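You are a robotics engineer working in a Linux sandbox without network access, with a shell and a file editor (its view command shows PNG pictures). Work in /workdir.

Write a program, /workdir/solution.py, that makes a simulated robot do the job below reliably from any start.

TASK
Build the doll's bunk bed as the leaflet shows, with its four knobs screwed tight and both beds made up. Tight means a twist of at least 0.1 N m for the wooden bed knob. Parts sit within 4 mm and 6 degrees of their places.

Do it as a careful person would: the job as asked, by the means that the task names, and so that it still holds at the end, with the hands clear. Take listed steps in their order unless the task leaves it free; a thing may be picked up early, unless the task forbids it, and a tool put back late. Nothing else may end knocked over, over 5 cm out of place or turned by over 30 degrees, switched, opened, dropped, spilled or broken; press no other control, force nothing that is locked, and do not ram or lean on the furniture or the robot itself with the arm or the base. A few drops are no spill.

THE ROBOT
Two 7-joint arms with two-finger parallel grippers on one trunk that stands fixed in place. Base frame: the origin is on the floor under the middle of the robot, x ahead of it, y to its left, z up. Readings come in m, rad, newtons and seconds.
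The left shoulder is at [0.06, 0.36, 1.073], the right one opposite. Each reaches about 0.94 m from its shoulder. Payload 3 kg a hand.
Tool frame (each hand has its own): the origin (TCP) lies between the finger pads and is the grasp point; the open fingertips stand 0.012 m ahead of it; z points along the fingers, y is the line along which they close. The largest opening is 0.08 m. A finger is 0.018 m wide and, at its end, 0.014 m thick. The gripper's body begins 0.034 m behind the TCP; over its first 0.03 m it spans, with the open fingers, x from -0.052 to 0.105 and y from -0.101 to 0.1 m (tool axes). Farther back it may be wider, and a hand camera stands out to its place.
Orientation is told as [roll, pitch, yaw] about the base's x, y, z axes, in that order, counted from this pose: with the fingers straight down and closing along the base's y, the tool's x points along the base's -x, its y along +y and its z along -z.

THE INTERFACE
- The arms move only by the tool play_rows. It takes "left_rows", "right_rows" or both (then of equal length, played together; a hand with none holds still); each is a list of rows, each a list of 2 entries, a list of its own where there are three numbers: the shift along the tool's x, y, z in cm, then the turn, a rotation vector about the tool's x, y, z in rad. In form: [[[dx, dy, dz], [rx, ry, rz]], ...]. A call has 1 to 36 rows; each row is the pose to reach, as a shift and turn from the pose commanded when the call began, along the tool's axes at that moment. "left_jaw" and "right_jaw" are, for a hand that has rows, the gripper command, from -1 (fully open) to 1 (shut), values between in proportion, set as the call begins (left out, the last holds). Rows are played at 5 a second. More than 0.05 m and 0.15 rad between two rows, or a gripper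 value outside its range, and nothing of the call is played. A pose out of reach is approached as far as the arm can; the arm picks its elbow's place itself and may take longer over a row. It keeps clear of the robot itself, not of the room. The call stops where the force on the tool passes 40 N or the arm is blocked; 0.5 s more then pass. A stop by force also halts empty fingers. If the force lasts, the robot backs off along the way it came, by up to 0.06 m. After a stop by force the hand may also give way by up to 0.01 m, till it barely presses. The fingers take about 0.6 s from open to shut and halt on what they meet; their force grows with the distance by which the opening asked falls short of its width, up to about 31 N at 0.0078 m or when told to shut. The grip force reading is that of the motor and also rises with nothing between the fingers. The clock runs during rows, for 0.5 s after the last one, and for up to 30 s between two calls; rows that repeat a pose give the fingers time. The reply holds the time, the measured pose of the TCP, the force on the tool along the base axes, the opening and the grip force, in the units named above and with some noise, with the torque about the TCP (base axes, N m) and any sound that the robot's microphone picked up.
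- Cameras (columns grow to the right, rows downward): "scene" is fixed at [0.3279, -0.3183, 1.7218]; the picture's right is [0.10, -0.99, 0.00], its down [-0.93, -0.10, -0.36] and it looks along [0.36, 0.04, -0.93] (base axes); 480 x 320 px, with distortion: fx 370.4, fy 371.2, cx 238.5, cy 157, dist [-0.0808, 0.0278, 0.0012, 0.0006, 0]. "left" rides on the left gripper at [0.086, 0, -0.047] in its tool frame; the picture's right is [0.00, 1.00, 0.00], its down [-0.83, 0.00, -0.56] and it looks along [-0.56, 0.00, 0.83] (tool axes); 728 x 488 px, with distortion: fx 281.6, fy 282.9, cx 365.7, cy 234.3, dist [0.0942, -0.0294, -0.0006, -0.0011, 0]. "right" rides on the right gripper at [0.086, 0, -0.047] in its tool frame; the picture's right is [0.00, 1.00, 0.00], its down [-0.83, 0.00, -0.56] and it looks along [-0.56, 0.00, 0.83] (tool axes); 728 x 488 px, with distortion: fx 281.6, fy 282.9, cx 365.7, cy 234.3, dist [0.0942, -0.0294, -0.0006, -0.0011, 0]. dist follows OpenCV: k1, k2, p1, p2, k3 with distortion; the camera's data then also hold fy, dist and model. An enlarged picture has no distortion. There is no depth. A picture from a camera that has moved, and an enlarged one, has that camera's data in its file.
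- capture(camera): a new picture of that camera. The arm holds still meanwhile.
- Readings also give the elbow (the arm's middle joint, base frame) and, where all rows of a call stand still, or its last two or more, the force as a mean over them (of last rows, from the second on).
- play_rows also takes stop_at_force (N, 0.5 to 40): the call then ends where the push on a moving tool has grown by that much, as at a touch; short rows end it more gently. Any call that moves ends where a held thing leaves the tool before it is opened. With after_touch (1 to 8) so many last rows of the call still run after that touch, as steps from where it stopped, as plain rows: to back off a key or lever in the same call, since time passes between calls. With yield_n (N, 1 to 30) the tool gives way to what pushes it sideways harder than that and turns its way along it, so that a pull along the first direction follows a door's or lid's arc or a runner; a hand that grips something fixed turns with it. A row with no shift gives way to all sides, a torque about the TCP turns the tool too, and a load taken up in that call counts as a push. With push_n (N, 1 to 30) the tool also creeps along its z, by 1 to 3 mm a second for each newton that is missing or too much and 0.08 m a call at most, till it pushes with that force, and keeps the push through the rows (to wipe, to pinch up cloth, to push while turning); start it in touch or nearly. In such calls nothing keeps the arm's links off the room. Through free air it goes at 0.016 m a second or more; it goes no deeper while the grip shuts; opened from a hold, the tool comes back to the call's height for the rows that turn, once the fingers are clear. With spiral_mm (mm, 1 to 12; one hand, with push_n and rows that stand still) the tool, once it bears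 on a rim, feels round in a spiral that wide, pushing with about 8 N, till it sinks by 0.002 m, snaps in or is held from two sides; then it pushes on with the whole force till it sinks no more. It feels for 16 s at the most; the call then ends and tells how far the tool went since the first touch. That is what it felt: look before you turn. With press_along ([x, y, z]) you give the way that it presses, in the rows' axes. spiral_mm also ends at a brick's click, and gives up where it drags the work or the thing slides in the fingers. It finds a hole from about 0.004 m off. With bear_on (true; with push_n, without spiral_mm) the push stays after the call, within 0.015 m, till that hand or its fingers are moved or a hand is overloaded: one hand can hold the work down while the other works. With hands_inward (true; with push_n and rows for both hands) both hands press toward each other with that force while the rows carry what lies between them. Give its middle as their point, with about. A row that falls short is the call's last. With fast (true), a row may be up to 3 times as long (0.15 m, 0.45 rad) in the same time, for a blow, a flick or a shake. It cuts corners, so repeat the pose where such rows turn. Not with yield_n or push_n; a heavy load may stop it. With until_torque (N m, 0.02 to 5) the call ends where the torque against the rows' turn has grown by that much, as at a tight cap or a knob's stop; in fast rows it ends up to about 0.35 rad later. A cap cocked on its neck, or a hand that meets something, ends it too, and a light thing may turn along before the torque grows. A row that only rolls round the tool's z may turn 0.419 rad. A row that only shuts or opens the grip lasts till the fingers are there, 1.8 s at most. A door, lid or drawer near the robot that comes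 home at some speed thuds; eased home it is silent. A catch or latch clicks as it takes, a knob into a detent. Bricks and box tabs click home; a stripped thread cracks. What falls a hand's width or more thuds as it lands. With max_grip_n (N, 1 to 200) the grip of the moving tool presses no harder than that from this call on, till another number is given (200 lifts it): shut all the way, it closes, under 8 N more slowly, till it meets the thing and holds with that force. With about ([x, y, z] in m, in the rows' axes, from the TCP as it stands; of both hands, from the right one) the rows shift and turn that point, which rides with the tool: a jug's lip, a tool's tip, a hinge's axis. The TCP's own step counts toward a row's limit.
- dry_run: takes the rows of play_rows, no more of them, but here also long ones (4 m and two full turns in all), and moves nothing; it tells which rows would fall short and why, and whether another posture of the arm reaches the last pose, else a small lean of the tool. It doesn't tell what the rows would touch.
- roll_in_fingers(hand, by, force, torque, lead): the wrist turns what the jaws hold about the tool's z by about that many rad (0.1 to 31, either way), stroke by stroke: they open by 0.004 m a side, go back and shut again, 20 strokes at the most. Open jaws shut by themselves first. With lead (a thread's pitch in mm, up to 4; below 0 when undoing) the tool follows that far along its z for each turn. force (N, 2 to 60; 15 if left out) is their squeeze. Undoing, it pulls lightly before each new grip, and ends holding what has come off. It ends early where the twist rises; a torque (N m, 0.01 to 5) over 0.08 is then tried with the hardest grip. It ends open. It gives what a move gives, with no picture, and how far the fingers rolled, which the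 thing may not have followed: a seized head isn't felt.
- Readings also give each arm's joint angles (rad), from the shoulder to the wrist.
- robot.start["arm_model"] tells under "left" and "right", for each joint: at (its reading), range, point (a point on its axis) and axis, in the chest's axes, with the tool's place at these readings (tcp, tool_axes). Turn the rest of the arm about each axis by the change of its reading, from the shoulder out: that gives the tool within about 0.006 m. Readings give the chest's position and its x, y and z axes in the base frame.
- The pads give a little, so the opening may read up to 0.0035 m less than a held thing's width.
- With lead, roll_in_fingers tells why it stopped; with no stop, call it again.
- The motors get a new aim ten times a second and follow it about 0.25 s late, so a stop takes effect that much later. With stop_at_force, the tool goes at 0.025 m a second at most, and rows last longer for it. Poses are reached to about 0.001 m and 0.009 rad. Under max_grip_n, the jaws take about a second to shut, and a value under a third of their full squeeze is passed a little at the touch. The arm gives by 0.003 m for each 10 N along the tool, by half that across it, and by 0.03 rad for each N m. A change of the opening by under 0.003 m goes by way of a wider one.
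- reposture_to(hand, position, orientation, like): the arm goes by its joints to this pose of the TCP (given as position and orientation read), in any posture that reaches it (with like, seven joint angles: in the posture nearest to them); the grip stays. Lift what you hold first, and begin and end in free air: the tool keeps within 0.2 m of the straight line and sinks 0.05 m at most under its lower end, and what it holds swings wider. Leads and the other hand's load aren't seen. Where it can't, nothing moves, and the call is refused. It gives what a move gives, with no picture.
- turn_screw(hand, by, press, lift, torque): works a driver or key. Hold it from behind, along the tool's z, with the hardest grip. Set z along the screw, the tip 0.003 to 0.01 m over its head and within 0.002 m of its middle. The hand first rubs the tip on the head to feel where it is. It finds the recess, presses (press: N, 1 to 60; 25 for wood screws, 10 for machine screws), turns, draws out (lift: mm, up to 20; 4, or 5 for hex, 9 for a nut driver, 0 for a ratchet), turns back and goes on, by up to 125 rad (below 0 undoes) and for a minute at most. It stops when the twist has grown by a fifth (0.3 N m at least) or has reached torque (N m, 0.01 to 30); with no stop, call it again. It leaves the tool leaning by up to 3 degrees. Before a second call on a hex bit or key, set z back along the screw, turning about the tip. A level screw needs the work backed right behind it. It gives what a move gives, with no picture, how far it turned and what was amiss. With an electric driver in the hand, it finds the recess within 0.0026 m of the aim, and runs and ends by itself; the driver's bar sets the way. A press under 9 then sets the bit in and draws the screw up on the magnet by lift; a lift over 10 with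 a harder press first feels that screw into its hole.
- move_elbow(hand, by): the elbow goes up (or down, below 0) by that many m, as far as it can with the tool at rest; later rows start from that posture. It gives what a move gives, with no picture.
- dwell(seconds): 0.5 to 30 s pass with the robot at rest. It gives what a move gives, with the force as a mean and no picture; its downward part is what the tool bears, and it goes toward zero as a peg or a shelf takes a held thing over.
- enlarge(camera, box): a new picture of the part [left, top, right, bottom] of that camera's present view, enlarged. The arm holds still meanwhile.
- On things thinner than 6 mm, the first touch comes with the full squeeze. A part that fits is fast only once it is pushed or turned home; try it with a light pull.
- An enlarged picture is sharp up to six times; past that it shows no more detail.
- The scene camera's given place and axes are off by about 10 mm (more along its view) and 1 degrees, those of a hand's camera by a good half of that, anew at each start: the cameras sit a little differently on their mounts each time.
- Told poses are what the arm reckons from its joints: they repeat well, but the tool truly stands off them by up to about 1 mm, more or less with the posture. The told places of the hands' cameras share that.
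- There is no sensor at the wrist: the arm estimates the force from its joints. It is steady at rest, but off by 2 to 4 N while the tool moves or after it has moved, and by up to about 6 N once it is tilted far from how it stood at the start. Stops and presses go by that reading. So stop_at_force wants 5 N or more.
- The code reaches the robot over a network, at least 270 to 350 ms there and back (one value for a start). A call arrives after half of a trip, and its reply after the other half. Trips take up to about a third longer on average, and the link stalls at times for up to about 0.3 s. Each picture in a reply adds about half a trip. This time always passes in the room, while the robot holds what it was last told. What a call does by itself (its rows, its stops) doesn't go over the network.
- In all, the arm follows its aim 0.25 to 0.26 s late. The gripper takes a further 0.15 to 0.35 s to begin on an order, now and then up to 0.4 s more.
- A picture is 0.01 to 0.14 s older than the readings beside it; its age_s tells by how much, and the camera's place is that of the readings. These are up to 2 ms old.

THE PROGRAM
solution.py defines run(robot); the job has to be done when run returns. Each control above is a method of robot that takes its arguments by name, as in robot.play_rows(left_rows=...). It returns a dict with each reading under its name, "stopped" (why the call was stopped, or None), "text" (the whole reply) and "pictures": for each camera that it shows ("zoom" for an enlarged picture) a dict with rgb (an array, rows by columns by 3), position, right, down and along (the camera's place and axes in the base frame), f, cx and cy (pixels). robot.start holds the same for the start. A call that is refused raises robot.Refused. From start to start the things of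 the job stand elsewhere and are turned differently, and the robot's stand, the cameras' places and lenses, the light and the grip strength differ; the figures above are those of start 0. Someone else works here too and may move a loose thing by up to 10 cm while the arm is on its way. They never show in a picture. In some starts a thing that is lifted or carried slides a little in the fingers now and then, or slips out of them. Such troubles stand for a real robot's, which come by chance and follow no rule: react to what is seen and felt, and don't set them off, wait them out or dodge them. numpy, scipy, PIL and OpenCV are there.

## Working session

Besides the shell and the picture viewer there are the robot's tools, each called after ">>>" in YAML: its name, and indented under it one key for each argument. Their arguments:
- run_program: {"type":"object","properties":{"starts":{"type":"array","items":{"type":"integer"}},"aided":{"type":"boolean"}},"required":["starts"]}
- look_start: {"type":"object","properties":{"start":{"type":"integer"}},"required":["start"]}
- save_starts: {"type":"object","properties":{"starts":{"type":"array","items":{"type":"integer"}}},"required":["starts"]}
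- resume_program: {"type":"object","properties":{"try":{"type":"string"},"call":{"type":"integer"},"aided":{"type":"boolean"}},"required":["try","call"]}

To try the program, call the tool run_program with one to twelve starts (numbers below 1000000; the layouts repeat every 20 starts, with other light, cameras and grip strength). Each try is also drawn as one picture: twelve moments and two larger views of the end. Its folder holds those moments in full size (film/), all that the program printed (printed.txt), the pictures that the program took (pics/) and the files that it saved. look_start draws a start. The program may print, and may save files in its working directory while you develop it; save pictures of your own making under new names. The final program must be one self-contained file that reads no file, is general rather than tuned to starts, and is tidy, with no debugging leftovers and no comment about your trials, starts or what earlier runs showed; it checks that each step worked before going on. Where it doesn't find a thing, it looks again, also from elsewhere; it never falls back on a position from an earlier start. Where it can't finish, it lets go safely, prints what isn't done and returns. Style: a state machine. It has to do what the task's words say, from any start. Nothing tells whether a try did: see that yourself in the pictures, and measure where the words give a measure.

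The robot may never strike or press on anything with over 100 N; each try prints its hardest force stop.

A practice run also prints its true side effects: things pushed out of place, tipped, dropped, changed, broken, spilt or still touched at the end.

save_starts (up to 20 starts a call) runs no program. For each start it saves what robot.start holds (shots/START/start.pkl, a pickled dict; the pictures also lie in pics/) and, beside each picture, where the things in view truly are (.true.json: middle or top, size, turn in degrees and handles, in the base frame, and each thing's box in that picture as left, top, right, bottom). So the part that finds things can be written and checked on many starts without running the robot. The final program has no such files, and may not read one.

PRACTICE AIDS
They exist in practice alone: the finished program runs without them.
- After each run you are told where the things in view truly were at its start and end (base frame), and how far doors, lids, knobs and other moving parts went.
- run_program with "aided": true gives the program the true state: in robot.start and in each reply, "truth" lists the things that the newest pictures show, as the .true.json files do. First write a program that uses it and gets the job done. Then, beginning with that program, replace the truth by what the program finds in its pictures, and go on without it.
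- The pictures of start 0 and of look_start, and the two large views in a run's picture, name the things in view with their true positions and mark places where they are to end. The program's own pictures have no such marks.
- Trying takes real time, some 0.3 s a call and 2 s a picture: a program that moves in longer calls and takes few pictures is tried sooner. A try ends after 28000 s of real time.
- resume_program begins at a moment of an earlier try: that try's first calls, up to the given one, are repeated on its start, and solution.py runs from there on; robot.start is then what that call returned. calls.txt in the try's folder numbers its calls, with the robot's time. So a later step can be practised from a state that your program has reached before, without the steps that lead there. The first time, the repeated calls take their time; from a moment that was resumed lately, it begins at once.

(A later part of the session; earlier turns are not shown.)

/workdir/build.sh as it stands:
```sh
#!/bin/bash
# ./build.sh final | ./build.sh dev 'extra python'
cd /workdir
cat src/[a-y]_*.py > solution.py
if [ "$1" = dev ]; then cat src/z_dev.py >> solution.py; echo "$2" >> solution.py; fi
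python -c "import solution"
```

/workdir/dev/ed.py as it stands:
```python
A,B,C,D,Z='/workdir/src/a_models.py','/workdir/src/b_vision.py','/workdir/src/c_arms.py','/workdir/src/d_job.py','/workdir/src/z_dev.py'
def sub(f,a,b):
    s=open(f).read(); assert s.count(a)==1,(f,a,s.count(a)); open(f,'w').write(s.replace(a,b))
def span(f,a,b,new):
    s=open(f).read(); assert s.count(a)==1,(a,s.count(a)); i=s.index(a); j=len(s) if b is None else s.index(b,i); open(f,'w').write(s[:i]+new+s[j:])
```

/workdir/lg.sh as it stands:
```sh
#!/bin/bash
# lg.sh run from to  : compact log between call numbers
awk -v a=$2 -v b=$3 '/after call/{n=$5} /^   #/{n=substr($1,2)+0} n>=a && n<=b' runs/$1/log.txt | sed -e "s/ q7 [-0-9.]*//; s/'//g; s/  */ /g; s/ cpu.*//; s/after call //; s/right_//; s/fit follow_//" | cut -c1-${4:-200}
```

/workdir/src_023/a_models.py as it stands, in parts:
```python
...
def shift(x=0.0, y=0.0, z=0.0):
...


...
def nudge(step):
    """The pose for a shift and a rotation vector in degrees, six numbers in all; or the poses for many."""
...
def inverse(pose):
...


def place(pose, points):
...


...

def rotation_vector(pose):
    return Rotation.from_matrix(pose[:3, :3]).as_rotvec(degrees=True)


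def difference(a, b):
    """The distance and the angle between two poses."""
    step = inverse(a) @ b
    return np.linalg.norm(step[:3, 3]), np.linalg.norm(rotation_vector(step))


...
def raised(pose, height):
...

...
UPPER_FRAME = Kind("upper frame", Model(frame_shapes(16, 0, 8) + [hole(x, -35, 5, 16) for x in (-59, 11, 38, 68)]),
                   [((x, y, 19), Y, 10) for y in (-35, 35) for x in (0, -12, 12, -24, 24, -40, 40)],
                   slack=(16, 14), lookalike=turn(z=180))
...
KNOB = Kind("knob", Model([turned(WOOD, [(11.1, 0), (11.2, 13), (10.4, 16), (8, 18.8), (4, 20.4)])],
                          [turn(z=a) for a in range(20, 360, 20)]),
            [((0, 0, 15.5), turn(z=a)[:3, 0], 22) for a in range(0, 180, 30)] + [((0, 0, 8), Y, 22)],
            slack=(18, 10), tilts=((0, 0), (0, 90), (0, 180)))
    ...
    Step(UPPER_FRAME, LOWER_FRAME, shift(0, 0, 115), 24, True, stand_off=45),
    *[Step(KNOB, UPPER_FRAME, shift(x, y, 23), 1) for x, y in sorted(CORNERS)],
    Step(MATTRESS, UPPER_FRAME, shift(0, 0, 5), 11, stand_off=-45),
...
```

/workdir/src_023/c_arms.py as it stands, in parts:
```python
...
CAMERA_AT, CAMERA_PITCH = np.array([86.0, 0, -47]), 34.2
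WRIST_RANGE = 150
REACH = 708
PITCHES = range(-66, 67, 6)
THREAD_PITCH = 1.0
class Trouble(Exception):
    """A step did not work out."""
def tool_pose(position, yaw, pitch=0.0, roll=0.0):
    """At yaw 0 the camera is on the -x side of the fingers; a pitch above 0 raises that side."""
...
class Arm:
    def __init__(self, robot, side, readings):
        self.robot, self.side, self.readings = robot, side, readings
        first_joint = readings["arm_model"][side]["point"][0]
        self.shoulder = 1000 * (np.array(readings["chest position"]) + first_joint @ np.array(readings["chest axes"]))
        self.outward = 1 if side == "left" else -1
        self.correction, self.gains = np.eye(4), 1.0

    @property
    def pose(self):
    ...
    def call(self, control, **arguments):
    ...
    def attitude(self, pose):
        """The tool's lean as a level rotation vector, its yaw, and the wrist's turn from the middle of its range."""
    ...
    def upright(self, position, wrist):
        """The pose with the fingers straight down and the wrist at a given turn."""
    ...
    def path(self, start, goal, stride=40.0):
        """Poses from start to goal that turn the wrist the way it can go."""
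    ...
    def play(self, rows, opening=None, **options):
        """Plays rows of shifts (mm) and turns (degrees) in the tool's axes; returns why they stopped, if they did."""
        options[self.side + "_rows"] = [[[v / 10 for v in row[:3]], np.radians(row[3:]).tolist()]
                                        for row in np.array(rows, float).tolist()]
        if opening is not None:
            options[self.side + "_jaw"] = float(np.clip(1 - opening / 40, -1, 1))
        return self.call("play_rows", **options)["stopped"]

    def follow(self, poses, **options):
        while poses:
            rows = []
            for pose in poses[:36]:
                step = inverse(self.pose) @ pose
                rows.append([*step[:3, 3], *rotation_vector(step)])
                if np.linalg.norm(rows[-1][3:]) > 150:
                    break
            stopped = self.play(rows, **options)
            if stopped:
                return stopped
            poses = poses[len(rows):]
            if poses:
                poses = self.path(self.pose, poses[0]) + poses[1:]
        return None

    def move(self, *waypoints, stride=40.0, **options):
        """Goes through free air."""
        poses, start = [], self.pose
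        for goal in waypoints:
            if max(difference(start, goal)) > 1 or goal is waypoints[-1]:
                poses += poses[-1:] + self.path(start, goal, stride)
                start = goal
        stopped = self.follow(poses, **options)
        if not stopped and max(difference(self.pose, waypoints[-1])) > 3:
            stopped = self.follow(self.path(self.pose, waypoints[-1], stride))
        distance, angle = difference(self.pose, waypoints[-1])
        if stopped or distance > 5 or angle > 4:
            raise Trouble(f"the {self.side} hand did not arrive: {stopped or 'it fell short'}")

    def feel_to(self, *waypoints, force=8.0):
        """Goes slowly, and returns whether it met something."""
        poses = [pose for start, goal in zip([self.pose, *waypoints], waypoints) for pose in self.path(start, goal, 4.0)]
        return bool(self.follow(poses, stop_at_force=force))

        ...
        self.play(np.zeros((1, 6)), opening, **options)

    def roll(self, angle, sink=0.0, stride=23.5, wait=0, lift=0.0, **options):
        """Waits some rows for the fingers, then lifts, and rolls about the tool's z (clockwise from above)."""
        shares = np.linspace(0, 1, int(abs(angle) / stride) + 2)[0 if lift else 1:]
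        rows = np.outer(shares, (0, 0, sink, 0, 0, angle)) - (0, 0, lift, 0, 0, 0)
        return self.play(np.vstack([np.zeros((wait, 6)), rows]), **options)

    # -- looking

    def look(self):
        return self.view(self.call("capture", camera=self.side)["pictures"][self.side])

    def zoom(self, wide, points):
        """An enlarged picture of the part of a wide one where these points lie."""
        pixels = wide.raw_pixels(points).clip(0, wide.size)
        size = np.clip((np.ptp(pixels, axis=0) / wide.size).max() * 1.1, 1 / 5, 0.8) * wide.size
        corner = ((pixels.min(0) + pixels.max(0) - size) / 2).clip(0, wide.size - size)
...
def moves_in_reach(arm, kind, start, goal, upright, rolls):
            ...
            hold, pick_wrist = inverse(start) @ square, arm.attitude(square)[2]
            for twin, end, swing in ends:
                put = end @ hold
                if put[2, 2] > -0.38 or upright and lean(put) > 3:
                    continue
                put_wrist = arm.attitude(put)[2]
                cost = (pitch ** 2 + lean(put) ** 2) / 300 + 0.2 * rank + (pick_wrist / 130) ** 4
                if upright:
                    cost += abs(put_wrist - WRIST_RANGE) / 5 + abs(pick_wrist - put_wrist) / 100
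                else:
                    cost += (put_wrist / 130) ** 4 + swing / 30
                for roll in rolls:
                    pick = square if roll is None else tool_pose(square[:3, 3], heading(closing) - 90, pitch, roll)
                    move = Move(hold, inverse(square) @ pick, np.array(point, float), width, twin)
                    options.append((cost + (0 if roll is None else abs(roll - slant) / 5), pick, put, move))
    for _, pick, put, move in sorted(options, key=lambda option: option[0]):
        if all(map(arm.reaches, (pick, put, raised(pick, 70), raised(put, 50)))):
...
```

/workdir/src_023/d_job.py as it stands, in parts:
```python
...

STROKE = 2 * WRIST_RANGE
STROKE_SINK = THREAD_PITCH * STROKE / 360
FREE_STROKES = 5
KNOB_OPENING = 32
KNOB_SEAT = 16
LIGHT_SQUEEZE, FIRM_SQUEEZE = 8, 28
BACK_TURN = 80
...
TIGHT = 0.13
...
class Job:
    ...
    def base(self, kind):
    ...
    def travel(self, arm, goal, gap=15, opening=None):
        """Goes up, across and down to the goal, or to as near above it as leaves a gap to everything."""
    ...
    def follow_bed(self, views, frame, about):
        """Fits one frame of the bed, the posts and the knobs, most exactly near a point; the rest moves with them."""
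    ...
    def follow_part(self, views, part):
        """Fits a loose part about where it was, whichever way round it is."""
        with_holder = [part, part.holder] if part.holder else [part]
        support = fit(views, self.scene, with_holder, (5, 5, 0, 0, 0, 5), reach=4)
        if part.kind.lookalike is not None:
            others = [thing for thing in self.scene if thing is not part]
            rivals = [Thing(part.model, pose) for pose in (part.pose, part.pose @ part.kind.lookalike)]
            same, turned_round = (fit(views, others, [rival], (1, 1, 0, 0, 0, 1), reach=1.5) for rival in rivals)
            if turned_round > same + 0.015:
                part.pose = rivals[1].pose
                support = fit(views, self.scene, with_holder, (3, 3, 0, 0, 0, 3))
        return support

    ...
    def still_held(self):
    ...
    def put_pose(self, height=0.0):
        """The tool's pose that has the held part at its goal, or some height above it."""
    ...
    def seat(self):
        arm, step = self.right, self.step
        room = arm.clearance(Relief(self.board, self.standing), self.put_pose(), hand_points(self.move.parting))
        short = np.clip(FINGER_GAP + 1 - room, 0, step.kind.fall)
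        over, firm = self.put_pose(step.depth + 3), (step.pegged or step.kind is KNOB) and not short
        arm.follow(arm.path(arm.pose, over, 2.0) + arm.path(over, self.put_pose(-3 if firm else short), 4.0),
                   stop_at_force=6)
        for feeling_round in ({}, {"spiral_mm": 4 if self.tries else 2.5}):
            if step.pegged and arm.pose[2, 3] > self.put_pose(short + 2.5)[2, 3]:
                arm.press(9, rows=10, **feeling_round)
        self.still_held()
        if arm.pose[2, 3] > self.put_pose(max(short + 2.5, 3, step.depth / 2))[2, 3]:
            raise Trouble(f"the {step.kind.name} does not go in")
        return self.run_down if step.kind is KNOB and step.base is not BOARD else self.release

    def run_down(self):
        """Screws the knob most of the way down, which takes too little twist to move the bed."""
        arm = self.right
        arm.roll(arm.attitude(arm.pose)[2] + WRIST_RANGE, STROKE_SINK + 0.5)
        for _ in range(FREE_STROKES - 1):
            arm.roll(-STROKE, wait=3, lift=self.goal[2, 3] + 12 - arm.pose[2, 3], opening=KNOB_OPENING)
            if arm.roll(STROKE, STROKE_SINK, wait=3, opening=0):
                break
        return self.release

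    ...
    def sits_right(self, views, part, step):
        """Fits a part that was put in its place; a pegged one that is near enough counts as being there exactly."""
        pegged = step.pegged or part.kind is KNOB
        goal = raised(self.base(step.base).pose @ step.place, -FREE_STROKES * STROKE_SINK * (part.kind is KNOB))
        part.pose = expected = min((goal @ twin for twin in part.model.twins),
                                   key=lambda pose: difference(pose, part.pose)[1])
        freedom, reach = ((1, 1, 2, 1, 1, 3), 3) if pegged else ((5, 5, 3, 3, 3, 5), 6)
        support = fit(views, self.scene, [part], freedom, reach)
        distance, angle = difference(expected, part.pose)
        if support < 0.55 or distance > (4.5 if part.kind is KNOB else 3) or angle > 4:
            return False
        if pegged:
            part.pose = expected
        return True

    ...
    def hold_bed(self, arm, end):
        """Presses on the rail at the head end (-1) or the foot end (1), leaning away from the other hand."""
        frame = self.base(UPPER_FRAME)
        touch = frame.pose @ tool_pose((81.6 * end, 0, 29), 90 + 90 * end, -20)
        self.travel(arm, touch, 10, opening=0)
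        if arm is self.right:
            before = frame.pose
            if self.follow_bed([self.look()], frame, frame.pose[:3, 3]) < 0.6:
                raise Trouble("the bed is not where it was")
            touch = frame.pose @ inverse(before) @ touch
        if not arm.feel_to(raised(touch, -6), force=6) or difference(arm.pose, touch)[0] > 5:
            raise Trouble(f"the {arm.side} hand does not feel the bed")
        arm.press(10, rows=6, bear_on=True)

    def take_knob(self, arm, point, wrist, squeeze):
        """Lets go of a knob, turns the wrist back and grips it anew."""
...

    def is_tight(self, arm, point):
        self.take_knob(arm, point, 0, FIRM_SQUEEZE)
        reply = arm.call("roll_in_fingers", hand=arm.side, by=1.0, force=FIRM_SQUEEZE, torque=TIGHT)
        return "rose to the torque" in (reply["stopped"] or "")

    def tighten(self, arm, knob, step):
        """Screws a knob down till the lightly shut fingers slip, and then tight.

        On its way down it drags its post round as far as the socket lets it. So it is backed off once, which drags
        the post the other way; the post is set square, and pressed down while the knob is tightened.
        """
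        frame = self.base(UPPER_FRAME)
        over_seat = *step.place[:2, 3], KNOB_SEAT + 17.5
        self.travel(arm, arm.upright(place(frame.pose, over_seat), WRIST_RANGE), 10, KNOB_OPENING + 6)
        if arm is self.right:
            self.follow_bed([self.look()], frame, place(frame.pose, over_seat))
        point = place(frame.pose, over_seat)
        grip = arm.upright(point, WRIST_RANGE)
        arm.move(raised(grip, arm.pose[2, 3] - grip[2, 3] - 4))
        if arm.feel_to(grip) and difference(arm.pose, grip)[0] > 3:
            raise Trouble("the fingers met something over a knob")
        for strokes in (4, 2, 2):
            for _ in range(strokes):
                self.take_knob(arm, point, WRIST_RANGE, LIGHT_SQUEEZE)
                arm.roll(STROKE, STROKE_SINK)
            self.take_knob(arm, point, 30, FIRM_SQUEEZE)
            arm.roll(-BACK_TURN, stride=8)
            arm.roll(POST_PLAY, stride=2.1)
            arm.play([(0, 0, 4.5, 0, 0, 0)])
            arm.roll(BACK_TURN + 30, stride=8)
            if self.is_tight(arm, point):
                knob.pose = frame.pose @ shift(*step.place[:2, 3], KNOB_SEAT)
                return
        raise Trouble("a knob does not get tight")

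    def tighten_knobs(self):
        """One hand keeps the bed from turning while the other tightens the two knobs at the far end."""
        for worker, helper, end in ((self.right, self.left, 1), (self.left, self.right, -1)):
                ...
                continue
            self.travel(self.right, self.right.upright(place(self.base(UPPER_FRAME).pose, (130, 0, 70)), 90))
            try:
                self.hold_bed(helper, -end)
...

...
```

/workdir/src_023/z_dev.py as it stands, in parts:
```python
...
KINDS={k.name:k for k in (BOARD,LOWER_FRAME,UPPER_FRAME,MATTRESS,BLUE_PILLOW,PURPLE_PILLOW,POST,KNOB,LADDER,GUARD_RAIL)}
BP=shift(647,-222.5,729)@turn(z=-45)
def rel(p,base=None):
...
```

```bash
cd /workdir && cat > /tmp/e1.py <<'E'
import sys; sys.path.insert(0,'dev')
from ed import *
# commanded pose
sub(C,"""        self.correction, self.gains = np.eye(4), 1.0
""","""        self.correction, self.gains = np.eye(4), 1.0
        self.aim = self.pose        # the pose that the arm was last told, from which its rows count
""")
sub(C,"""        return self.call("play_rows", **options)["stopped"]
""","""        aim = self.aim @ nudge(rows[-1])
        stopped = self.call("play_rows", **options)["stopped"]
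        miss = steps_to(aim, self.pose)
        self.aim = self.pose if stopped or "push_n" in options or np.linalg.norm(miss) > 3 else aim @ nudge(miss / 5)
        return stopped
""")
sub(C,"""                step = inverse(self.pose) @ pose
                rows.append([*step[:3, 3], *rotation_vector(step)])
""","""                rows.append(steps_to(self.aim, pose))
""")
sub(C,"""        poses, start = [], self.pose
        for goal in waypoints:""","""        poses, start = [], self.aim
        for goal in waypoints:""")
sub(C,"poses = self.path(self.pose, poses[0]) + poses[1:]","poses = self.path(self.aim, poses[0]) + poses[1:]")
sub(C,"stopped = self.follow(self.path(self.pose, waypoints[-1], stride))","stopped = self.follow(self.path(self.aim, waypoints[-1], stride))")
sub(C,"zip([self.pose, *waypoints], waypoints)","zip([self.aim, *waypoints], waypoints)")
sub(C,"""    # -- looking
""","""    def twist(self, torque, squeeze):
        \"\"\"Turns what the fingers hold on a little and lets go; returns whether it stood against this torque.\"\"\"
        reply = self.call("roll_in_fingers", hand=self.side, by=1.0, force=squeeze, torque=torque)
        self.aim = self.pose
        return "rose to the torque" in (reply["stopped"] or "")

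    # -- looking
""")
sub(A,'''def difference(a, b):
    """The distance and the angle between two poses."""
    step = inverse(a) @ b
    return np.linalg.norm(step[:3, 3]), np.linalg.norm(rotation_vector(step))
''','''def steps_to(start, goal):
    """The shift and the rotation vector in degrees that lead from one pose to another, in the first one's axes."""
    step = inverse(start) @ goal
    return np.r_[step[:3, 3], Rotation.from_matrix(step[:3, :3]).as_rotvec(degrees=True)]


def difference(a, b):
    """The distance and the angle between two poses."""
    return np.linalg.norm(steps_to(a, b).reshape(2, 3), axis=1)
''')
span(A,"def rotation_vector(pose):","def steps_to","")
sub(Z,"BP=shift(647","rotation_vector=lambda p: steps_to(np.eye(4),p)[3:]\nBP=shift(647")
span(D,"    def is_tight(self","    def tighten(self","")
sub(D,"""            if self.is_tight(arm, point):
""","""            self.take_knob(arm, point, 0, FIRM_SQUEEZE)
            if arm.twist(TIGHT, FIRM_SQUEEZE):
""")
# knob as a pegged part
sub(A,"shift(x, y, 23), 1) for x, y in sorted","shift(x, y, 20), 4, True) for x, y in sorted")
sub(D,"""        over, firm = self.put_pose(step.depth + 3), (step.pegged or step.kind is KNOB) and not short
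        arm.follow(arm.path(arm.pose, over, 2.0) + arm.path(over, self.put_pose(-3 if firm else short), 4.0),
                   stop_at_force=6)
""","""        over, home = self.put_pose(step.depth + 3), self.put_pose(-3 if step.pegged and not short else short)
        arm.follow(arm.path(arm.aim, over, 2.0) + arm.path(over, home, 4.0), stop_at_force=6)
""")
sub(D,"""        arm.roll(arm.attitude(arm.pose)[2] + WRIST_RANGE, STROKE_SINK + 0.5)
        for _ in range(FREE_STROKES - 1):
            arm.roll(-STROKE, wait=3, lift=self.goal[2, 3] + 12 - arm.pose[2, 3], opening=KNOB_OPENING)
            if arm.roll(STROKE, STROKE_SINK, wait=3, opening=0):
                break
""","""        arm.roll(arm.attitude(arm.pose)[2] + STROKE / 2, STROKE_SINK + 0.5)
        for _ in range(FREE_STROKES - 1):
            arm.roll(-STROKE, wait=3, lift=self.goal[2, 3] + 15 - arm.pose[2, 3], opening=KNOB_OPENING)
            if arm.roll(STROKE, STROKE_SINK, wait=3, opening=0):
                break
            self.still_held()
""")
sub(D,"""        pegged = step.pegged or part.kind is KNOB
        goal = raised(self.base(step.base).pose @ step.place, -FREE_STROKES * STROKE_SINK * (part.kind is KNOB))
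""","""        goal = raised(self.base(step.base).pose @ step.place, -KNOB_RUN_DOWN * (part.kind is KNOB))
""")
sub(D,"3) if pegged else","3) if step.pegged else")
sub(D,"        if pegged:\n","        if step.pegged:\n")
sub(D,"STROKE = 2 * WRIST_RANGE\n","")
sub(C,"WRIST_RANGE = 150\n","WRIST_RANGE = 150\nSTROKE = 272\n")
sub(C,"abs(put_wrist - WRIST_RANGE) / 5","abs(put_wrist - STROKE / 2) / 5")
sub(D,"FREE_STROKES = 5\n","FREE_STROKES = 6\n")
sub(D,"KNOB_SEAT = 16\n","KNOB_SEAT, KNOB_RUN_DOWN = 16, 2.5\n")
sub(D,"place(frame.pose, over_seat), WRIST_RANGE)","place(frame.pose, over_seat), STROKE / 2)")
sub(D,"arm.upright(point, WRIST_RANGE)","arm.upright(point, STROKE / 2)")
sub(D,"self.take_knob(arm, point, WRIST_RANGE, LIGHT","self.take_knob(arm, point, STROKE / 2, LIGHT")
sub(D,"arm.roll(-BACK_TURN, stride=8)","arm.roll(-BACK_TURN, -0.9, stride=8)")
sub(D,"(0, 0, 4.5, 0, 0, 0)","(0, 0, 5.3, 0, 0, 0)")
span(D,"        frame = self.base(UPPER_FRAME)\n        touch =","        if not arm.feel_to(raised(touch","""        frame = self.base(UPPER_FRAME)
        self.travel(self.right, self.right.upright(place(frame.pose, (130, 0, 70)), 90))
        if self.follow_bed([self.look()], frame, frame.pose[:3, 3]) < 0.6:
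            raise Trouble("the bed is not where it was")
        touch = frame.pose @ tool_pose((84.7 * end, 0, 29.6), 90 + 90 * end, -32)
        self.travel(arm, touch, 10, opening=0)
""")
sub(D,"""            self.travel(self.right, self.right.upright(place(self.base(UPPER_FRAME).pose, (130, 0, 70)), 90))
            try:""","""            try:""")
sub(D,"(5, 5, 0, 0, 0, 5), reach=4)","(5, 5, part.model.radius / 60, 0, 0, 5), reach=4)")
E
python /tmp/e1.py && ./build.sh dev '' && grep -n "rotation_vector" src/[a-d]*.py; ./lg.sh 023_start62 40 135 190
```

```text
 #40 t=120.5 r 23 {jaw: -0.95} [ 59.3 -54.7 120.6] wr -34 w 77.7 g 0.0 F [1.5, 1.0, -0.4] Tz 0.16 
 #41 t=123.6 r 11 {jaw: -0.95} [ 74.5 -75.3 87.5] wr -90 w 77.7 g 0.1 F [1.3, 0.1, -1.5] Tz 0.15 
 part mattress v[42] sup 0.89 [ 65.6 -75.9 31.7 -6.4 172. -2.8] moved [ 1.1 0.4 -0.2 -0. -0. -0.1]
== grasp 42 step mattress/16
 #43 t=125.3 r 1 {} [ 72.9 -75.3 77. ] wr -90 w 77.7 g 0.0 F [1.2, 0.4, -0.8] Tz 0.14 
 #44 t=128.6 r 12 {stop_at_force: 8.0} [ 66.3 -76.5 37.4] wr -90 w 77.7 g 0.0 F [0.3, 0.5, -2.0] Tz 0.16 
 #45 t=131.5 r 1 {max_grip_n: 10, jaw: 1.0} [ 65.8 -75.8 37.5] wr -91 w 55.7 g 8.2 F [0.1, 0.6, -1.8] Tz 0.06 
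 #46 t=133.2 r 4 {} [ 66.3 -75.4 67.1] wr -90 w 55.7 g 8.0 F [0.5, 0.3, -2.5] Tz -0.08 
== carry 46 step mattress/16
 #47 t=137.6 r 16 {} [ -55.1 -111.8 104.2] wr -102 w 55.7 g 8.6 F [1.9, -0.1, 2.1] Tz -0.22 
== align 47 step mattress/16
 TRUE held doll mattress off in tool [-1.4 1.2 -2.6] tilt 90 yaw -129.0
 held mattress v[48] sup 0.96 [ -50. -111.6 103.6 0. 90.2 0.1] slid [ 0.2 0.2 -0.8] [-0.2 0.1 0.1]
 #49 t=139.2 r 1 {} [ -55.9 -111.4 104.3] wr -102 w 55.7 g 8.7 F [1.7, -0.2, 1.4] Tz -0.26 
 #50 t=141.2 r 5 {stop_at_force: 8.0} [ -54.7 -111.4 84.5] wr -102 w 55.7 g 8.8 F [0.9, -0.5, 0.7] Tz -0.12 
 TRUE held doll mattress off in tool [-1.5 1.3 -1.3] tilt 89 yaw 158.0
 held mattress v[51] sup 0.97 [ -49.9 -111.2 84.3 -0. 89.7 0.1] slid [-0.1 0.1 -0.4] [-0.1 -0. -0. ]
== seat 51 step mattress/16
 #52 t=143.3 r 3 {stop_at_force: 6} [ -54.4 -112.2 77.8] wr -102 w 55.7 g 7.8 F [1.4, -0.2, 0.8] Tz -0.2 
== release 52 step mattress/16
 #53 t=144.6 r 1 {jaw: -0.7} [ -54.7 -112.2 77.9] wr -102 w 67.6 g 0.1 F [1.7, -1.0, 1.1] Tz -0.29 
 #54 t=146.3 r 4 {} [ -63.4 -111.7 86.2] wr -103 w 67.6 g 0.1 F [1.3, -0.5, 1.2] Tz -0.32 
 #55 t=148.6 r 7 {} [ -63. -111.2 197.3] wr -103 w 67.6 g 0.0 F [0.1, -0.4, 0.9] Tz -0.19 
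== survey 55 step mattress/16
 #56 t=153.5 r 20 {} [-231.3 -12.1 301. ] wr -35 w 67.6 g 0.0 F [0.0, -1.1, -0.9] Tz -0.18 
 #58 t=156.6 r 8 {} [ -1.6 -10.9 301.3] wr -13 w 67.6 g 0.1 F [-0.1, -1.1, -1.9] Tz -0.06 
 #60 t=159.4 r 7 {} [188.6 -10.4 301.2] wr 1 w 67.6 g 0.1 F [0.6, 0.1, -1.3] Tz -0.13 
 #62 t=165.1 r 20 {} [-61.3 -97.9 235.3] wr -133 w 67.6 g 0.1 F [-0.4, 0.8, -0.5] Tz -0.03 
 #64 t=170.3 r 19 {} [ -39.7 -137.6 235.4] wr -8 w 67.6 g 0.0 F [-0.2, 0.8, -0.1] Tz -0.08 
 #66 t=175.7 r 19 {} [-15.6 -97.5 234.8] wr 111 w 67.6 g 0.2 F [-1.0, -0.4, 1.6] Tz -0.04 
 bed lower frame v[57, 59, 61, 63, 65, 67] sup 0.91 [ 0.6 30.9 -0.3 0. 0. 0.2] moved [1.4 0.8 0.6 0. 0. 0.1]
 part upper frame v[57, 59, 61, 63, 65, 67] sup 0.88 [263.2 98.4 -0.9 0. 0. 0.1] moved [3.4 2.7 0. 0. 0. 0. ]
 part mattress v[57, 59, 61, 63, 65, 67] sup 0.96 [ 227. -109.4 -0.9 0. 0. 0.1] moved [ 2.6 0.7 0. 0. 0. -0.1]
 part blue pillow v[57, 59, 61, 63, 65, 67] sup 0.92 [356. -13. -0.9 0. 0. 179.7] moved [-4.6 -1.4 0. 0. 0. -0.1]
 part purple pillow v[57, 59, 61, 63, 65, 67] sup 0.86 [ 354.2 -109.1 -0.9 0. 0. 179.9] moved [-3.4 -0.6 0. 0. 0. 0.4]
 part guard rail v[57, 59, 61, 63, 65, 67] sup 0.81 [-175.2 -79.8 1.1 -0. -0. -179.9] moved [-1. -0.7 0. 0. 0. -0. ]
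 part post v[57, 59, 61, 63, 65, 67] sup 0.90 [-222.6 117. 1.1 0. 0. -1.2] moved [-0.4 1.6 0. 0. 0. -0.1]
 part post v[57, 59, 61, 63, 65, 67] sup 0.93 [-282.1 116.4 1.1 0. 0. -0.5] moved [0.3 1.3 0. 0. 0. 0.8]
 part post v[57, 59, 61, 63, 65, 67] sup 0.90 [-161.8 117. 1.1 0. 0. -0.7] moved [ 1.1 1.1 0. 0. 0. -0.1]
 part post v[57, 59, 61, 63, 65, 67] sup 0.95 [-342. 116.1 1.1 0. 0. 6.6] moved [ 0.8 0.9 0. 0. 0. -0.9]
 part ladder v[57, 59, 61, 63, 65, 67] sup 0.92 [-311.3 -85.5 -0.9 0. 0. 0.2] moved [ 0.3 0.6 0. 0. 0. -0.2]
 part knob v[57, 59, 61, 63, 65, 67] sup 0.90 [-161.1 45.8 -0.9 0. 0. 13.8] moved [1. 0.7 0. 0. 0. 0.3]
 part knob v[57, 59, 61, 63, 65, 67] sup 0.90 [-222. 46. -0.9 0. 0. -0.4] moved [ 0.2 1.2 0. 0. 0. -0.1]
 part knob v[57, 59, 61, 63, 65, 67] sup 0.94 [-281.9 46.1 -0.9 0. 0. 0.4] moved [0.2 1.2 0. 0. 0. 0. ]
 part knob v[57, 59, 61, 63, 65, 67] sup 0.95 [-341.8 45.9 -0.9 0. 0. -0.2] moved [ 0.8 1.2 0. 0. 0. -0. ]
 match mattress 0.25 0.48 [ -51.9 -161.3 -0.9 0. 0. 93.5]
 match mattress 0.77 0.91 [ -27.5 -109.5 78.1 126.1 2.5 -126.1]
 lying mattress [ -27.5 -109.5 78.1 126.1 2.5 -126.1]
 part mattress v[57, 59, 61, 63, 65, 67] sup 0.91 [ -49.4 -110.4 78.1 -1.8 90. 1.8] moved [ 0. -0. -0. -0.1 0. -0. ]
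 bed lower frame v[57, 59, 61, 63, 65, 67] sup 0.92 [ 0.6 30.9 -0.3 0. 0. 0.2] moved [-0. 0. 0.6 0. 0. 0. ]
== choose 67 step mattress/16
== approach 67 step mattress/15
 #68 t=186.8 r 13 {jaw: -0.95} [ -17.9 -109.1 199.8] wr 84 w 77.7 g 0.1 F [0.1, -0.1, -2.3] Tz 0.01 
 part mattress v[69] sup 0.92 [ -47.6 -110.1 78.1 -1.7 90. 1.7] moved [0. 0.2 1.9 0.1 0. 0. ]
== grasp 69 step mattress/15
 #70 t=188.5 r 1 {} [ -16.5 -109. 189.9] wr 84 w 77.7 g 0.0 F [0.1, 0.4, -1.8] Tz 0.08 
 #71 t=195.4 r 30 {stop_at_force: 8.0} [ -24.5 -109.2 77.6] wr 83 w 77.7 g 0.0 F [0.8, 1.1, -1.6] Tz 0.04 
 #72 t=198.3 r 1 {max_grip_n: 10, jaw: 1.0} [ -24.4 -109.4 77.6] wr 83 w 55.7 g 9.3 F [0.9, 1.1, -1.6] Tz 0.07 
 #73 t=200.0 r 4 {} [ -24.3 -109.8 107.6] wr 83 w 55.7 g 9.5 F [0.6, 1.3, -3.8] Tz 0.01 
== carry 73 step mattress/15
 #74 t=203.9 r 14 {} [ 1.3 -13.9 71.2] wr 78 w 55.7 g 9.1 F [1.0, -1.0, 0.4] Tz -0.22 
== align 74 step mattress/15
 TRUE held doll mattress off in tool [-4.2 -0.1 2.9] tilt 2 yaw 135.0
 held mattress v[75] sup 0.92 [ 0.2 -14.5 47.2 -0. 0.2 0.1] slid [-0.9 0.7 0.2] [-0.2 -0.2 0.1]
 bed lower frame v[75] sup 0.76 [ 0.6 30.9 -0.7 0. 0. 0.1] moved [ 0. 0. 0.2 0. 0. -0.1]
 #76 t=207.0 r 4 {} [ 1.1 31.5 71.1] wr 75 w 55.7 g 9.5 F [1.0, -1.2, 0.0] Tz 0.0 
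 #77 t=208.4 r 3 {stop_at_force: 8.0} [ 1.3 31.5 61.9] wr 75 w 55.7 g 8.6 F [0.7, -1.2, 1.6] Tz -0.1 
== seat 77 step mattress/15
 #78 t=210.4 r 5 {stop_at_force: 6} [ 2.1 31.9 49.1] wr 76 w 55.7 g 9.3 F [1.2, -0.9, 4.8] Tz -0.16 
== release 78 step mattress/15
 #79 t=211.8 r 1 {jaw: -0.7} [ 2. 31.8 49. ] wr 76 w 67.6 g 0.0 F [0.6, -1.1, 4.3] Tz -0.18 
 #80 t=213.5 r 4 {} [-5.8 31.8 57. ] wr 75 w 67.9 g 0.1 F [0.2, -1.0, 0.6] Tz -0.3 
 #81 t=215.4 r 5 {} [-6. 31.3 82.3] wr 75 w 67.9 g 0.0 F [0.6, -0.7, 0.8] Tz -0.25 
== check 81 step mattress/15
 bed lower frame v[82] sup 0.93 [ 2.7 31. -0.3 0. 0. -0.1] moved [ 2. 0. 0.6 0. 0. -0.2]
 fit sits_right mattress v[82] sup 0.96 [ 0.2 31.5 24.4 -0.1 -2.4 0. ] moved [-2.5 0.6 3.8 -0.1 -2.4 0.1]
 #83 t=222.6 r 27 {} [-55.4 -26.1 226.9] wr -62 w 67.9 g 0.0 F [0.4, -0.2, 0.0] Tz -0.07 
 #86 t=227.3 r 13 {} [ 55.2 -31.3 225.5] wr 33 w 67.9 g 0.1 F [0.7, -0.3, -0.6] Tz -0.01 
 bed lower frame v[85, 88] sup 0.86 [ 0.9 33.1 -0.2 0. 0. 0.3] moved [-1.8 2.1 0.7 0. 0. 0.3]
 fit sits_right mattress v[85, 88] sup 0.96 [ 0.4 32.9 23.3 0.2 -0.5 0.1] moved [-0.5 -0.1 2.5 0.2 -0.5 -0.2]
== choose 88 step blue pillow/14
== approach 88 step blue pillow/14
 #89 t=232.4 r 12 {jaw: -0.6} [350.2 -12.9 59. ] wr 98 w 64.7 g 0.2 F [0.4, 0.1, 1.8] Tz -0.11 
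 part blue pillow v[90] sup 0.65 [ 351.9 -17.6 -0.9 -0. -0. -179.7] moved [4. 4.6 0. 0. 0. 0.6]
TROUBLE the blue pillow is not where it was
== recover 90 step blue pillow/14
 #91 t=234.5 r 1 {jaw: -0.82} [350.4 -13.6 58.3] wr 98 w 72.8 g 0.0 F [0.3, -0.2, 1.6] Tz -0.01 
 #92 t=235.6 r 1 {} [350.4 -13.6 58.3] wr 98 w 72.8 g 0.1 F [0.3, -0.1, 1.6] Tz -0.05 
== survey 92 step blue pillow/14
 #93 t=240.3 r 18 {} [188.2 -10.5 300.9] wr 0 w 72.8 g 0.0 F [-0.3, -0.8, 0.0] Tz -0.15 
 #95 t=243.2 r 7 {} [ -1.4 -11.6 300.7] wr -12 w 72.8 g 0.1 F [1.2, -0.5, 0.5] Tz -0.14 
 #97 t=246.3 r 8 {} [-230.7 -11. 301.7] wr -35 w 72.8 g 0.0 F [1.2, -0.3, -0.6] Tz -0.06 
 bed lower frame v[94, 96, 98] sup 0.81 [ 2.4 33. -0.8 0. 0. 0.3] moved [ 1.5 -0.1 0.1 0. 0. -0. ]
 part upper frame v[94, 96, 98] sup 0.72 [264.7 98.4 -0.9 0. 0. 0.1] moved [ 1.5 -0. 0. 0. 0. 0. ]
 part mattress v[94, 96, 98] sup 0.92 [ 227.5 -109.8 -0.9 0. 0. 0.1] moved [ 0.5 -0.5 0. 0. 0. -0. ]
 part blue pillow v[94, 96, 98] sup 0.89 [ 357.3 -13.2 -0.9 -0. -0. -179.6] moved [-5.4 -4.4 0. 0. 0. 0.2]
 part purple pillow v[94, 96, 98] sup 0.89 [ 355.1 -109.7 -0.9 0. 0. 179.9] moved [-0.9 0.6 0. 0. 0. -0. ]
 part guard rail v[94, 96, 98] sup 0.94 [-176.1 -79.9 1.1 0. 0. 180. ] moved [ 0.9 0.1 0. 0. 0. -0.1]
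 part post v[94, 96, 98] sup 0.79 [-219.3 114.8 1.1 0. 0. -1.6] moved [ 3.4 -2.1 0. 0. 0. -0.4]
 part post v[94, 96, 98] sup 0.78 [-279.8 115.4 1.1 0. 0. -1. ] moved [ 2.4 -1. 0. 0. 0. -0.5]
 part post v[94, 96, 98] sup 0.80 [-159.3 114.8 1.1 0. 0. -0.6] moved [ 2.6 -2.1 0. 0. 0. 0.1]
 part post v[94, 96, 98] sup 0.92 [-342.2 116.8 1.1 0. 0. 6.9] moved [-0.1 0.7 0. 0. 0. 0.3]
 part ladder v[94, 96, 98] sup 0.90 [-311. -85.5 -0.9 0. 0. 0.6] moved [0.3 0. 0. 0. 0. 0.4]
 part knob v[94, 96, 98] sup 0.82 [-160.8 46.2 -0.9 0. 0. 13.7] moved [ 0.4 0.3 0. 0. 0. -0.1]
 part knob v[94, 96, 98] sup 0.85 [-222. 46.6 -0.9 0. 0. -0.2] moved [-0. 0.7 0. 0. 0. 0.2]
 part knob v[94, 96, 98] sup 0.85 [-282.2 47. -0.9 0. 0. 0.4] moved [-0.2 0.9 0. 0. 0. 0. ]
 part knob v[94, 96, 98] sup 0.88 [-342.6 46.9 -0.9 0. 0. -0.4] moved [-0.8 1. 0. 0. 0. -0.1]
 match upper frame 0.49 0.72 [264.7 98.4 -0.9 0. 0. 0.1]
 lying upper frame [260.9 95.8 4.5 -0.3 0.1 0.1]
 part upper frame v[94, 96, 98] sup 0.92 [260.9 95.7 4.5 -0.3 0.1 0.1] moved [ 0. -0. -0. -0. -0. 0.]
 bed lower frame v[94, 96, 98] sup 0.80 [ 2.5 33. -0.8 0. 0. 0.3] moved [0. 0. 0.1 0. 0. 0. ]
== choose 98 step blue pillow/14
== approach 98 step blue pillow/14
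 #99 t=261.8 r 18 {jaw: -0.6} [351. -16.3 58.6] wr 99 w 63.8 g 0.0 F [0.3, 0.0, 2.1] Tz -0.13 
 #100 t=262.9 r 1 {} [351.2 -13.2 60.6] wr 99 w 63.8 g 0.0 F [1.1, -0.6, 1.6] Tz -0.21 
 part blue pillow v[101] sup 0.71 [ 351.8 -17.3 -0.9 -0. -0. -179.5] moved [5.4 4. 0. 0. 0. 0. ]
== choose 101 step blue pillow/14
== approach 101 step blue pillow/14
 #102 t=265.1 r 3 {jaw: -0.6} [346.1 -17.2 57.1] wr 99 w 63.8 g 0.0 F [1.2, 0.4, 0.7] Tz -0.09 
 part blue pillow v[103] sup 0.66 [ 352. -17.5 -0.9 -0. -0. -179.5] moved [-0.2 0.1 0. 0. 0. -0. ]
== grasp 103 step blue pillow/14
 #104 t=266.8 r 1 {} [347.8 -18.1 47.4] wr 98 w 63.8 g 0.1 F [0.9, -0.9, 1.3] Tz -0.04 
 #105 t=269.4 r 9 {stop_at_force: 8.0} [352.4 -17. 17.8] wr 99 w 63.8 g 0.1 F [0.2, -0.1, 1.7] Tz -0.15 
 #106 t=272.5 r 1 {max_grip_n: 6, jaw: 1.0} [352.3 -17.1 17.8] wr 99 w 43.8 g 3.9 F [-0.3, 0.3, 1.4] Tz -0.16 
 #107 t=274.2 r 4 {} [352.6 -17.3 47.9] wr 99 w 43.8 g 4.7 F [0.2, 0.5, -0.1] Tz -0.3 
== carry 107 step blue pillow/14
 #108 t=278.2 r 15 {} [-55.5 31.9 72.3] wr 71 w 43.8 g 3.9 F [0.0, 0.3, 1.1] Tz 0.05 
== align 108 step blue pillow/14
 TRUE held blue doll pillow off in tool [-2.5 0.4 6.1] tilt 6 yaw -44.0
 held blue pillow v[109] sup 0.91 [ -56. 31.8 49.2 -0. -0.2 -179.5] slid [-2. 0.1 3.9] [ 0. -0. -0.]
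 bed lower frame v[109] sup 0.96 [ 2.1 30.9 -0.1 0. 0. 0.3] moved [-0.4 -2.1 0.9 0. 0. 0. ]
== seat 109 step blue pillow/14
 #110 t=280.8 r 3 {stop_at_force: 6} [-56.5 31.2 68.9] wr 71 w 43.8 g 4.2 F [-0.3, 0.3, 1.6] Tz -0.07 stopped in row 3 (right hand): the force on the tool changed by as much as was asked; th
== release 110 step blue pillow/14
 #111 t=282.3 r 1 {jaw: -0.4} [-56. 30.4 69.1] wr 71 w 55.7 g 0.0 F [-0.2, 0.5, 1.5] Tz -0.16 
 #112 t=284.0 r 4 {} [-60.7 30.8 79.9] wr 71 w 55.7 g 0.0 F [0.4, 0.0, 0.9] Tz -0.19 
 #113 t=285.9 r 5 {} [-61. 30.6 98.8] wr 71 w 55.7 g 0.1 F [0.6, 0.3, 0.1] Tz -0.27 
== check 113 step blue pillow/14
 bed lower frame v[114] sup 0.93 [-0.7 30.9 -0.5 0. 0. 0.5] moved [-2.8 0.1 0.4 0. 0. 0.3]
 fit sits_right blue pillow v[114] sup 0.88 [ -54.5 29.7 44.1 -0.4 -0. -179.6] moved [-4.2 0.7 1.5 0. -0.3 -0.1]
 #115 t=291.9 r 22 {} [-57.9 -27.4 231. ] wr -62 w 55.7 g 0.0 F [-0.5, -0.8, -0.2] Tz -0.07 
 #118 t=296.6 r 13 {} [ 51.9 -31.4 231. ] wr 33 w 55.7 g 0.1 F [-0.5, 0.1, -0.4] Tz 0.0 
 bed lower frame v[117, 120] sup 0.82 [ 1.6 32.9 -0.3 0. 0. 0.2] moved [ 2.3 2. 0.6 0. 0. -0.4]
 fit sits_right blue pillow v[117, 120] sup 0.94 [-54.1 30.1 45.4 -0.3 0.8 179.8] moved [-2.3 2.6 2.7 0.5 0.2 -0.4]
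TROUBLE the blue pillow does not sit right
== recover 120 step blue pillow/14
 #121 t=299.3 r 1 {jaw: -0.59} [ 51.9 -31.4 231. ] wr 33 w 63.8 g 0.0 F [-0.5, -0.1, -0.5] Tz -0.02 
 #122 t=300.4 r 1 {} [ 51.9 -31.4 231. ] wr 33 w 63.8 g 0.1 F [-0.5, -0.2, -0.5] Tz 0.01 
== survey 122 step blue pillow/14
 #123 t=303.4 r 10 {} [-231.1 -11.6 302.3] wr -35 w 63.8 g 0.0 F [-0.1, -0.6, -0.3] Tz -0.17 
 #125 t=306.4 r 8 {} [ -0.3 -10.3 301.2] wr -13 w 63.8 g 0.0 F [-1.2, -1.1, -0.6] Tz -0.13 
 #127 t=309.3 r 7 {} [188.2 -10.3 300.9] wr 1 w 63.8 g 0.1 F [0.1, -0.6, -0.4] Tz -0.16 
 #129 t=314.8 r 20 {} [-77.1 44.3 209.9] wr -142 w 63.8 g 0.1 F [-0.8, 0.5, -1.0] Tz 0.04 
 #131 t=320.1 r 19 {} [-53.8 3.2 210.2] wr -17 w 63.8 g 0.2 F [-0.4, -0.4, -0.7] Tz -0.16 
 #133 t=325.3 r 19 {} [-30.7 43.6 210.7] wr 102 w 63.8 g 0.1 F [0.7, -0.7, 1.0] Tz -0.04 
 bed lower frame v[124, 126, 128, 130, 132, 134] sup 0.89 [ 0.5 32.3 0.6 0. 0. 0.3] moved [-1.1 -0.6 1.5 0. 0. 0.1]
 part mattress v[124, 126, 128, 130, 132, 134] sup 0.93 [ 227.8 -110.1 -0.9 0. 0. 0.2] moved [ 0.3 -0.3 0. 0. 0. 0.1]
 part purple pillow v[124, 126, 128, 130, 132, 134] sup 0.90 [ 355. -109.8 -0.9 0. 0. 179.8] moved [ 0. 0.1 0. 0. 0. -0.1]
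 part guard rail v[124, 126, 128, 130, 132, 134] sup 0.94 [-175.3 -80.3 1.1 -0. -0. -179.9] moved [-0.8 0.4 0. 0. 0. 0.1]
 part post v[124, 126, 128, 130, 132, 134] sup 0.82 [-219.8 115.1 1.1 0. 0. -1.4] moved [-0.5 0.2 0. 0. 0. 0.2]
 part post v[124, 126, 128, 130, 132, 134] sup 0.88 [-282.9 117.2 1.1 0. 0. -1.3] moved [-3.1 1.8 0. 0. 0. -0.3]
 part post v[124, 126, 128, 130, 132, 134] sup 0.89 [-160.3 116.2 1.1 0. 0. -0.5] moved [-1. 1.4 0. 0. 0. 0.2]
 part post v[124, 126, 128, 130, 132, 134] sup 0.89 [-344.2 117.5 1.1 0. 0. 5.1] moved [-1.9 1. 0. 0. 0. -1.8]
 part ladder v[124, 126, 128, 130, 132, 134] sup 0.91 [-311.1 -85.7 -0.9 0. 0. -0.5] moved [-0.1 -0.2 0. 0. 0. -1.1]
 part knob v[124, 126, 128, 130, 132, 134] sup 0.91 [-160.5 45.6 -0.9 0. 0. 13.5] moved [ 0.1 -0.6 0. 0. 0. -0.2]
 part knob v[124, 126, 128, 130, 132, 134] sup 0.92 [-221.3 45.7 -0.9 0. 0. -0. ] moved [ 0.7 -0.9 0. 0. 0. 0.2]
 part knob v[124, 126, 128, 130, 132, 134] sup 0.88 [-282.7 46.7 -0.9 0. 0. 0.4] moved [-0.5 -0.3 0. 0. 0. -0. ]
 part knob v[124, 126, 128, 130, 132, 134] sup 0.88 [-343.4 46.6 -0.9 0. 0. -0.5] moved [-0.8 -0.3 0. 0. 0. -0.1]
 part upper frame v[124, 126, 128, 130, 132, 134] sup 0.93 [260.8 95.5 4.5 -0.3 0.1 0.1] moved [-0.1 -0.3 -0. -0. -0. 0. ]
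 part blue pillow v[124, 126, 128, 130, 132, 134] sup 0.93 [ -54.3 30.4 45.4 0.3 -0.8 -179.4] moved [ 0.2 -0.3 0. -0. 0. 0.8]
 bed lower frame v[124, 126, 128, 130, 132, 134] sup 0.88 [ 0.4 32.2 0.7 0. 0. 0.3] moved [-0. -0.1 1.6 0. 0. 0. ]
== choose 134 step blue pillow/14
== approach 134 step blue pillow/14
 #135 t=331.2 r 7 {jaw: -0.6} [-54.7 31.4 101.5] wr 71 w 63.8 g 0.0 F [-0.4, 0.7, 0.4] Tz -0.06 
 part blue pillow v[136] sup 0.94 [ -53.5 29.5 45.4 0.3 -0.7 -178.6] moved [-0.8 0.9 -0. -0. 0. 0.7]
```

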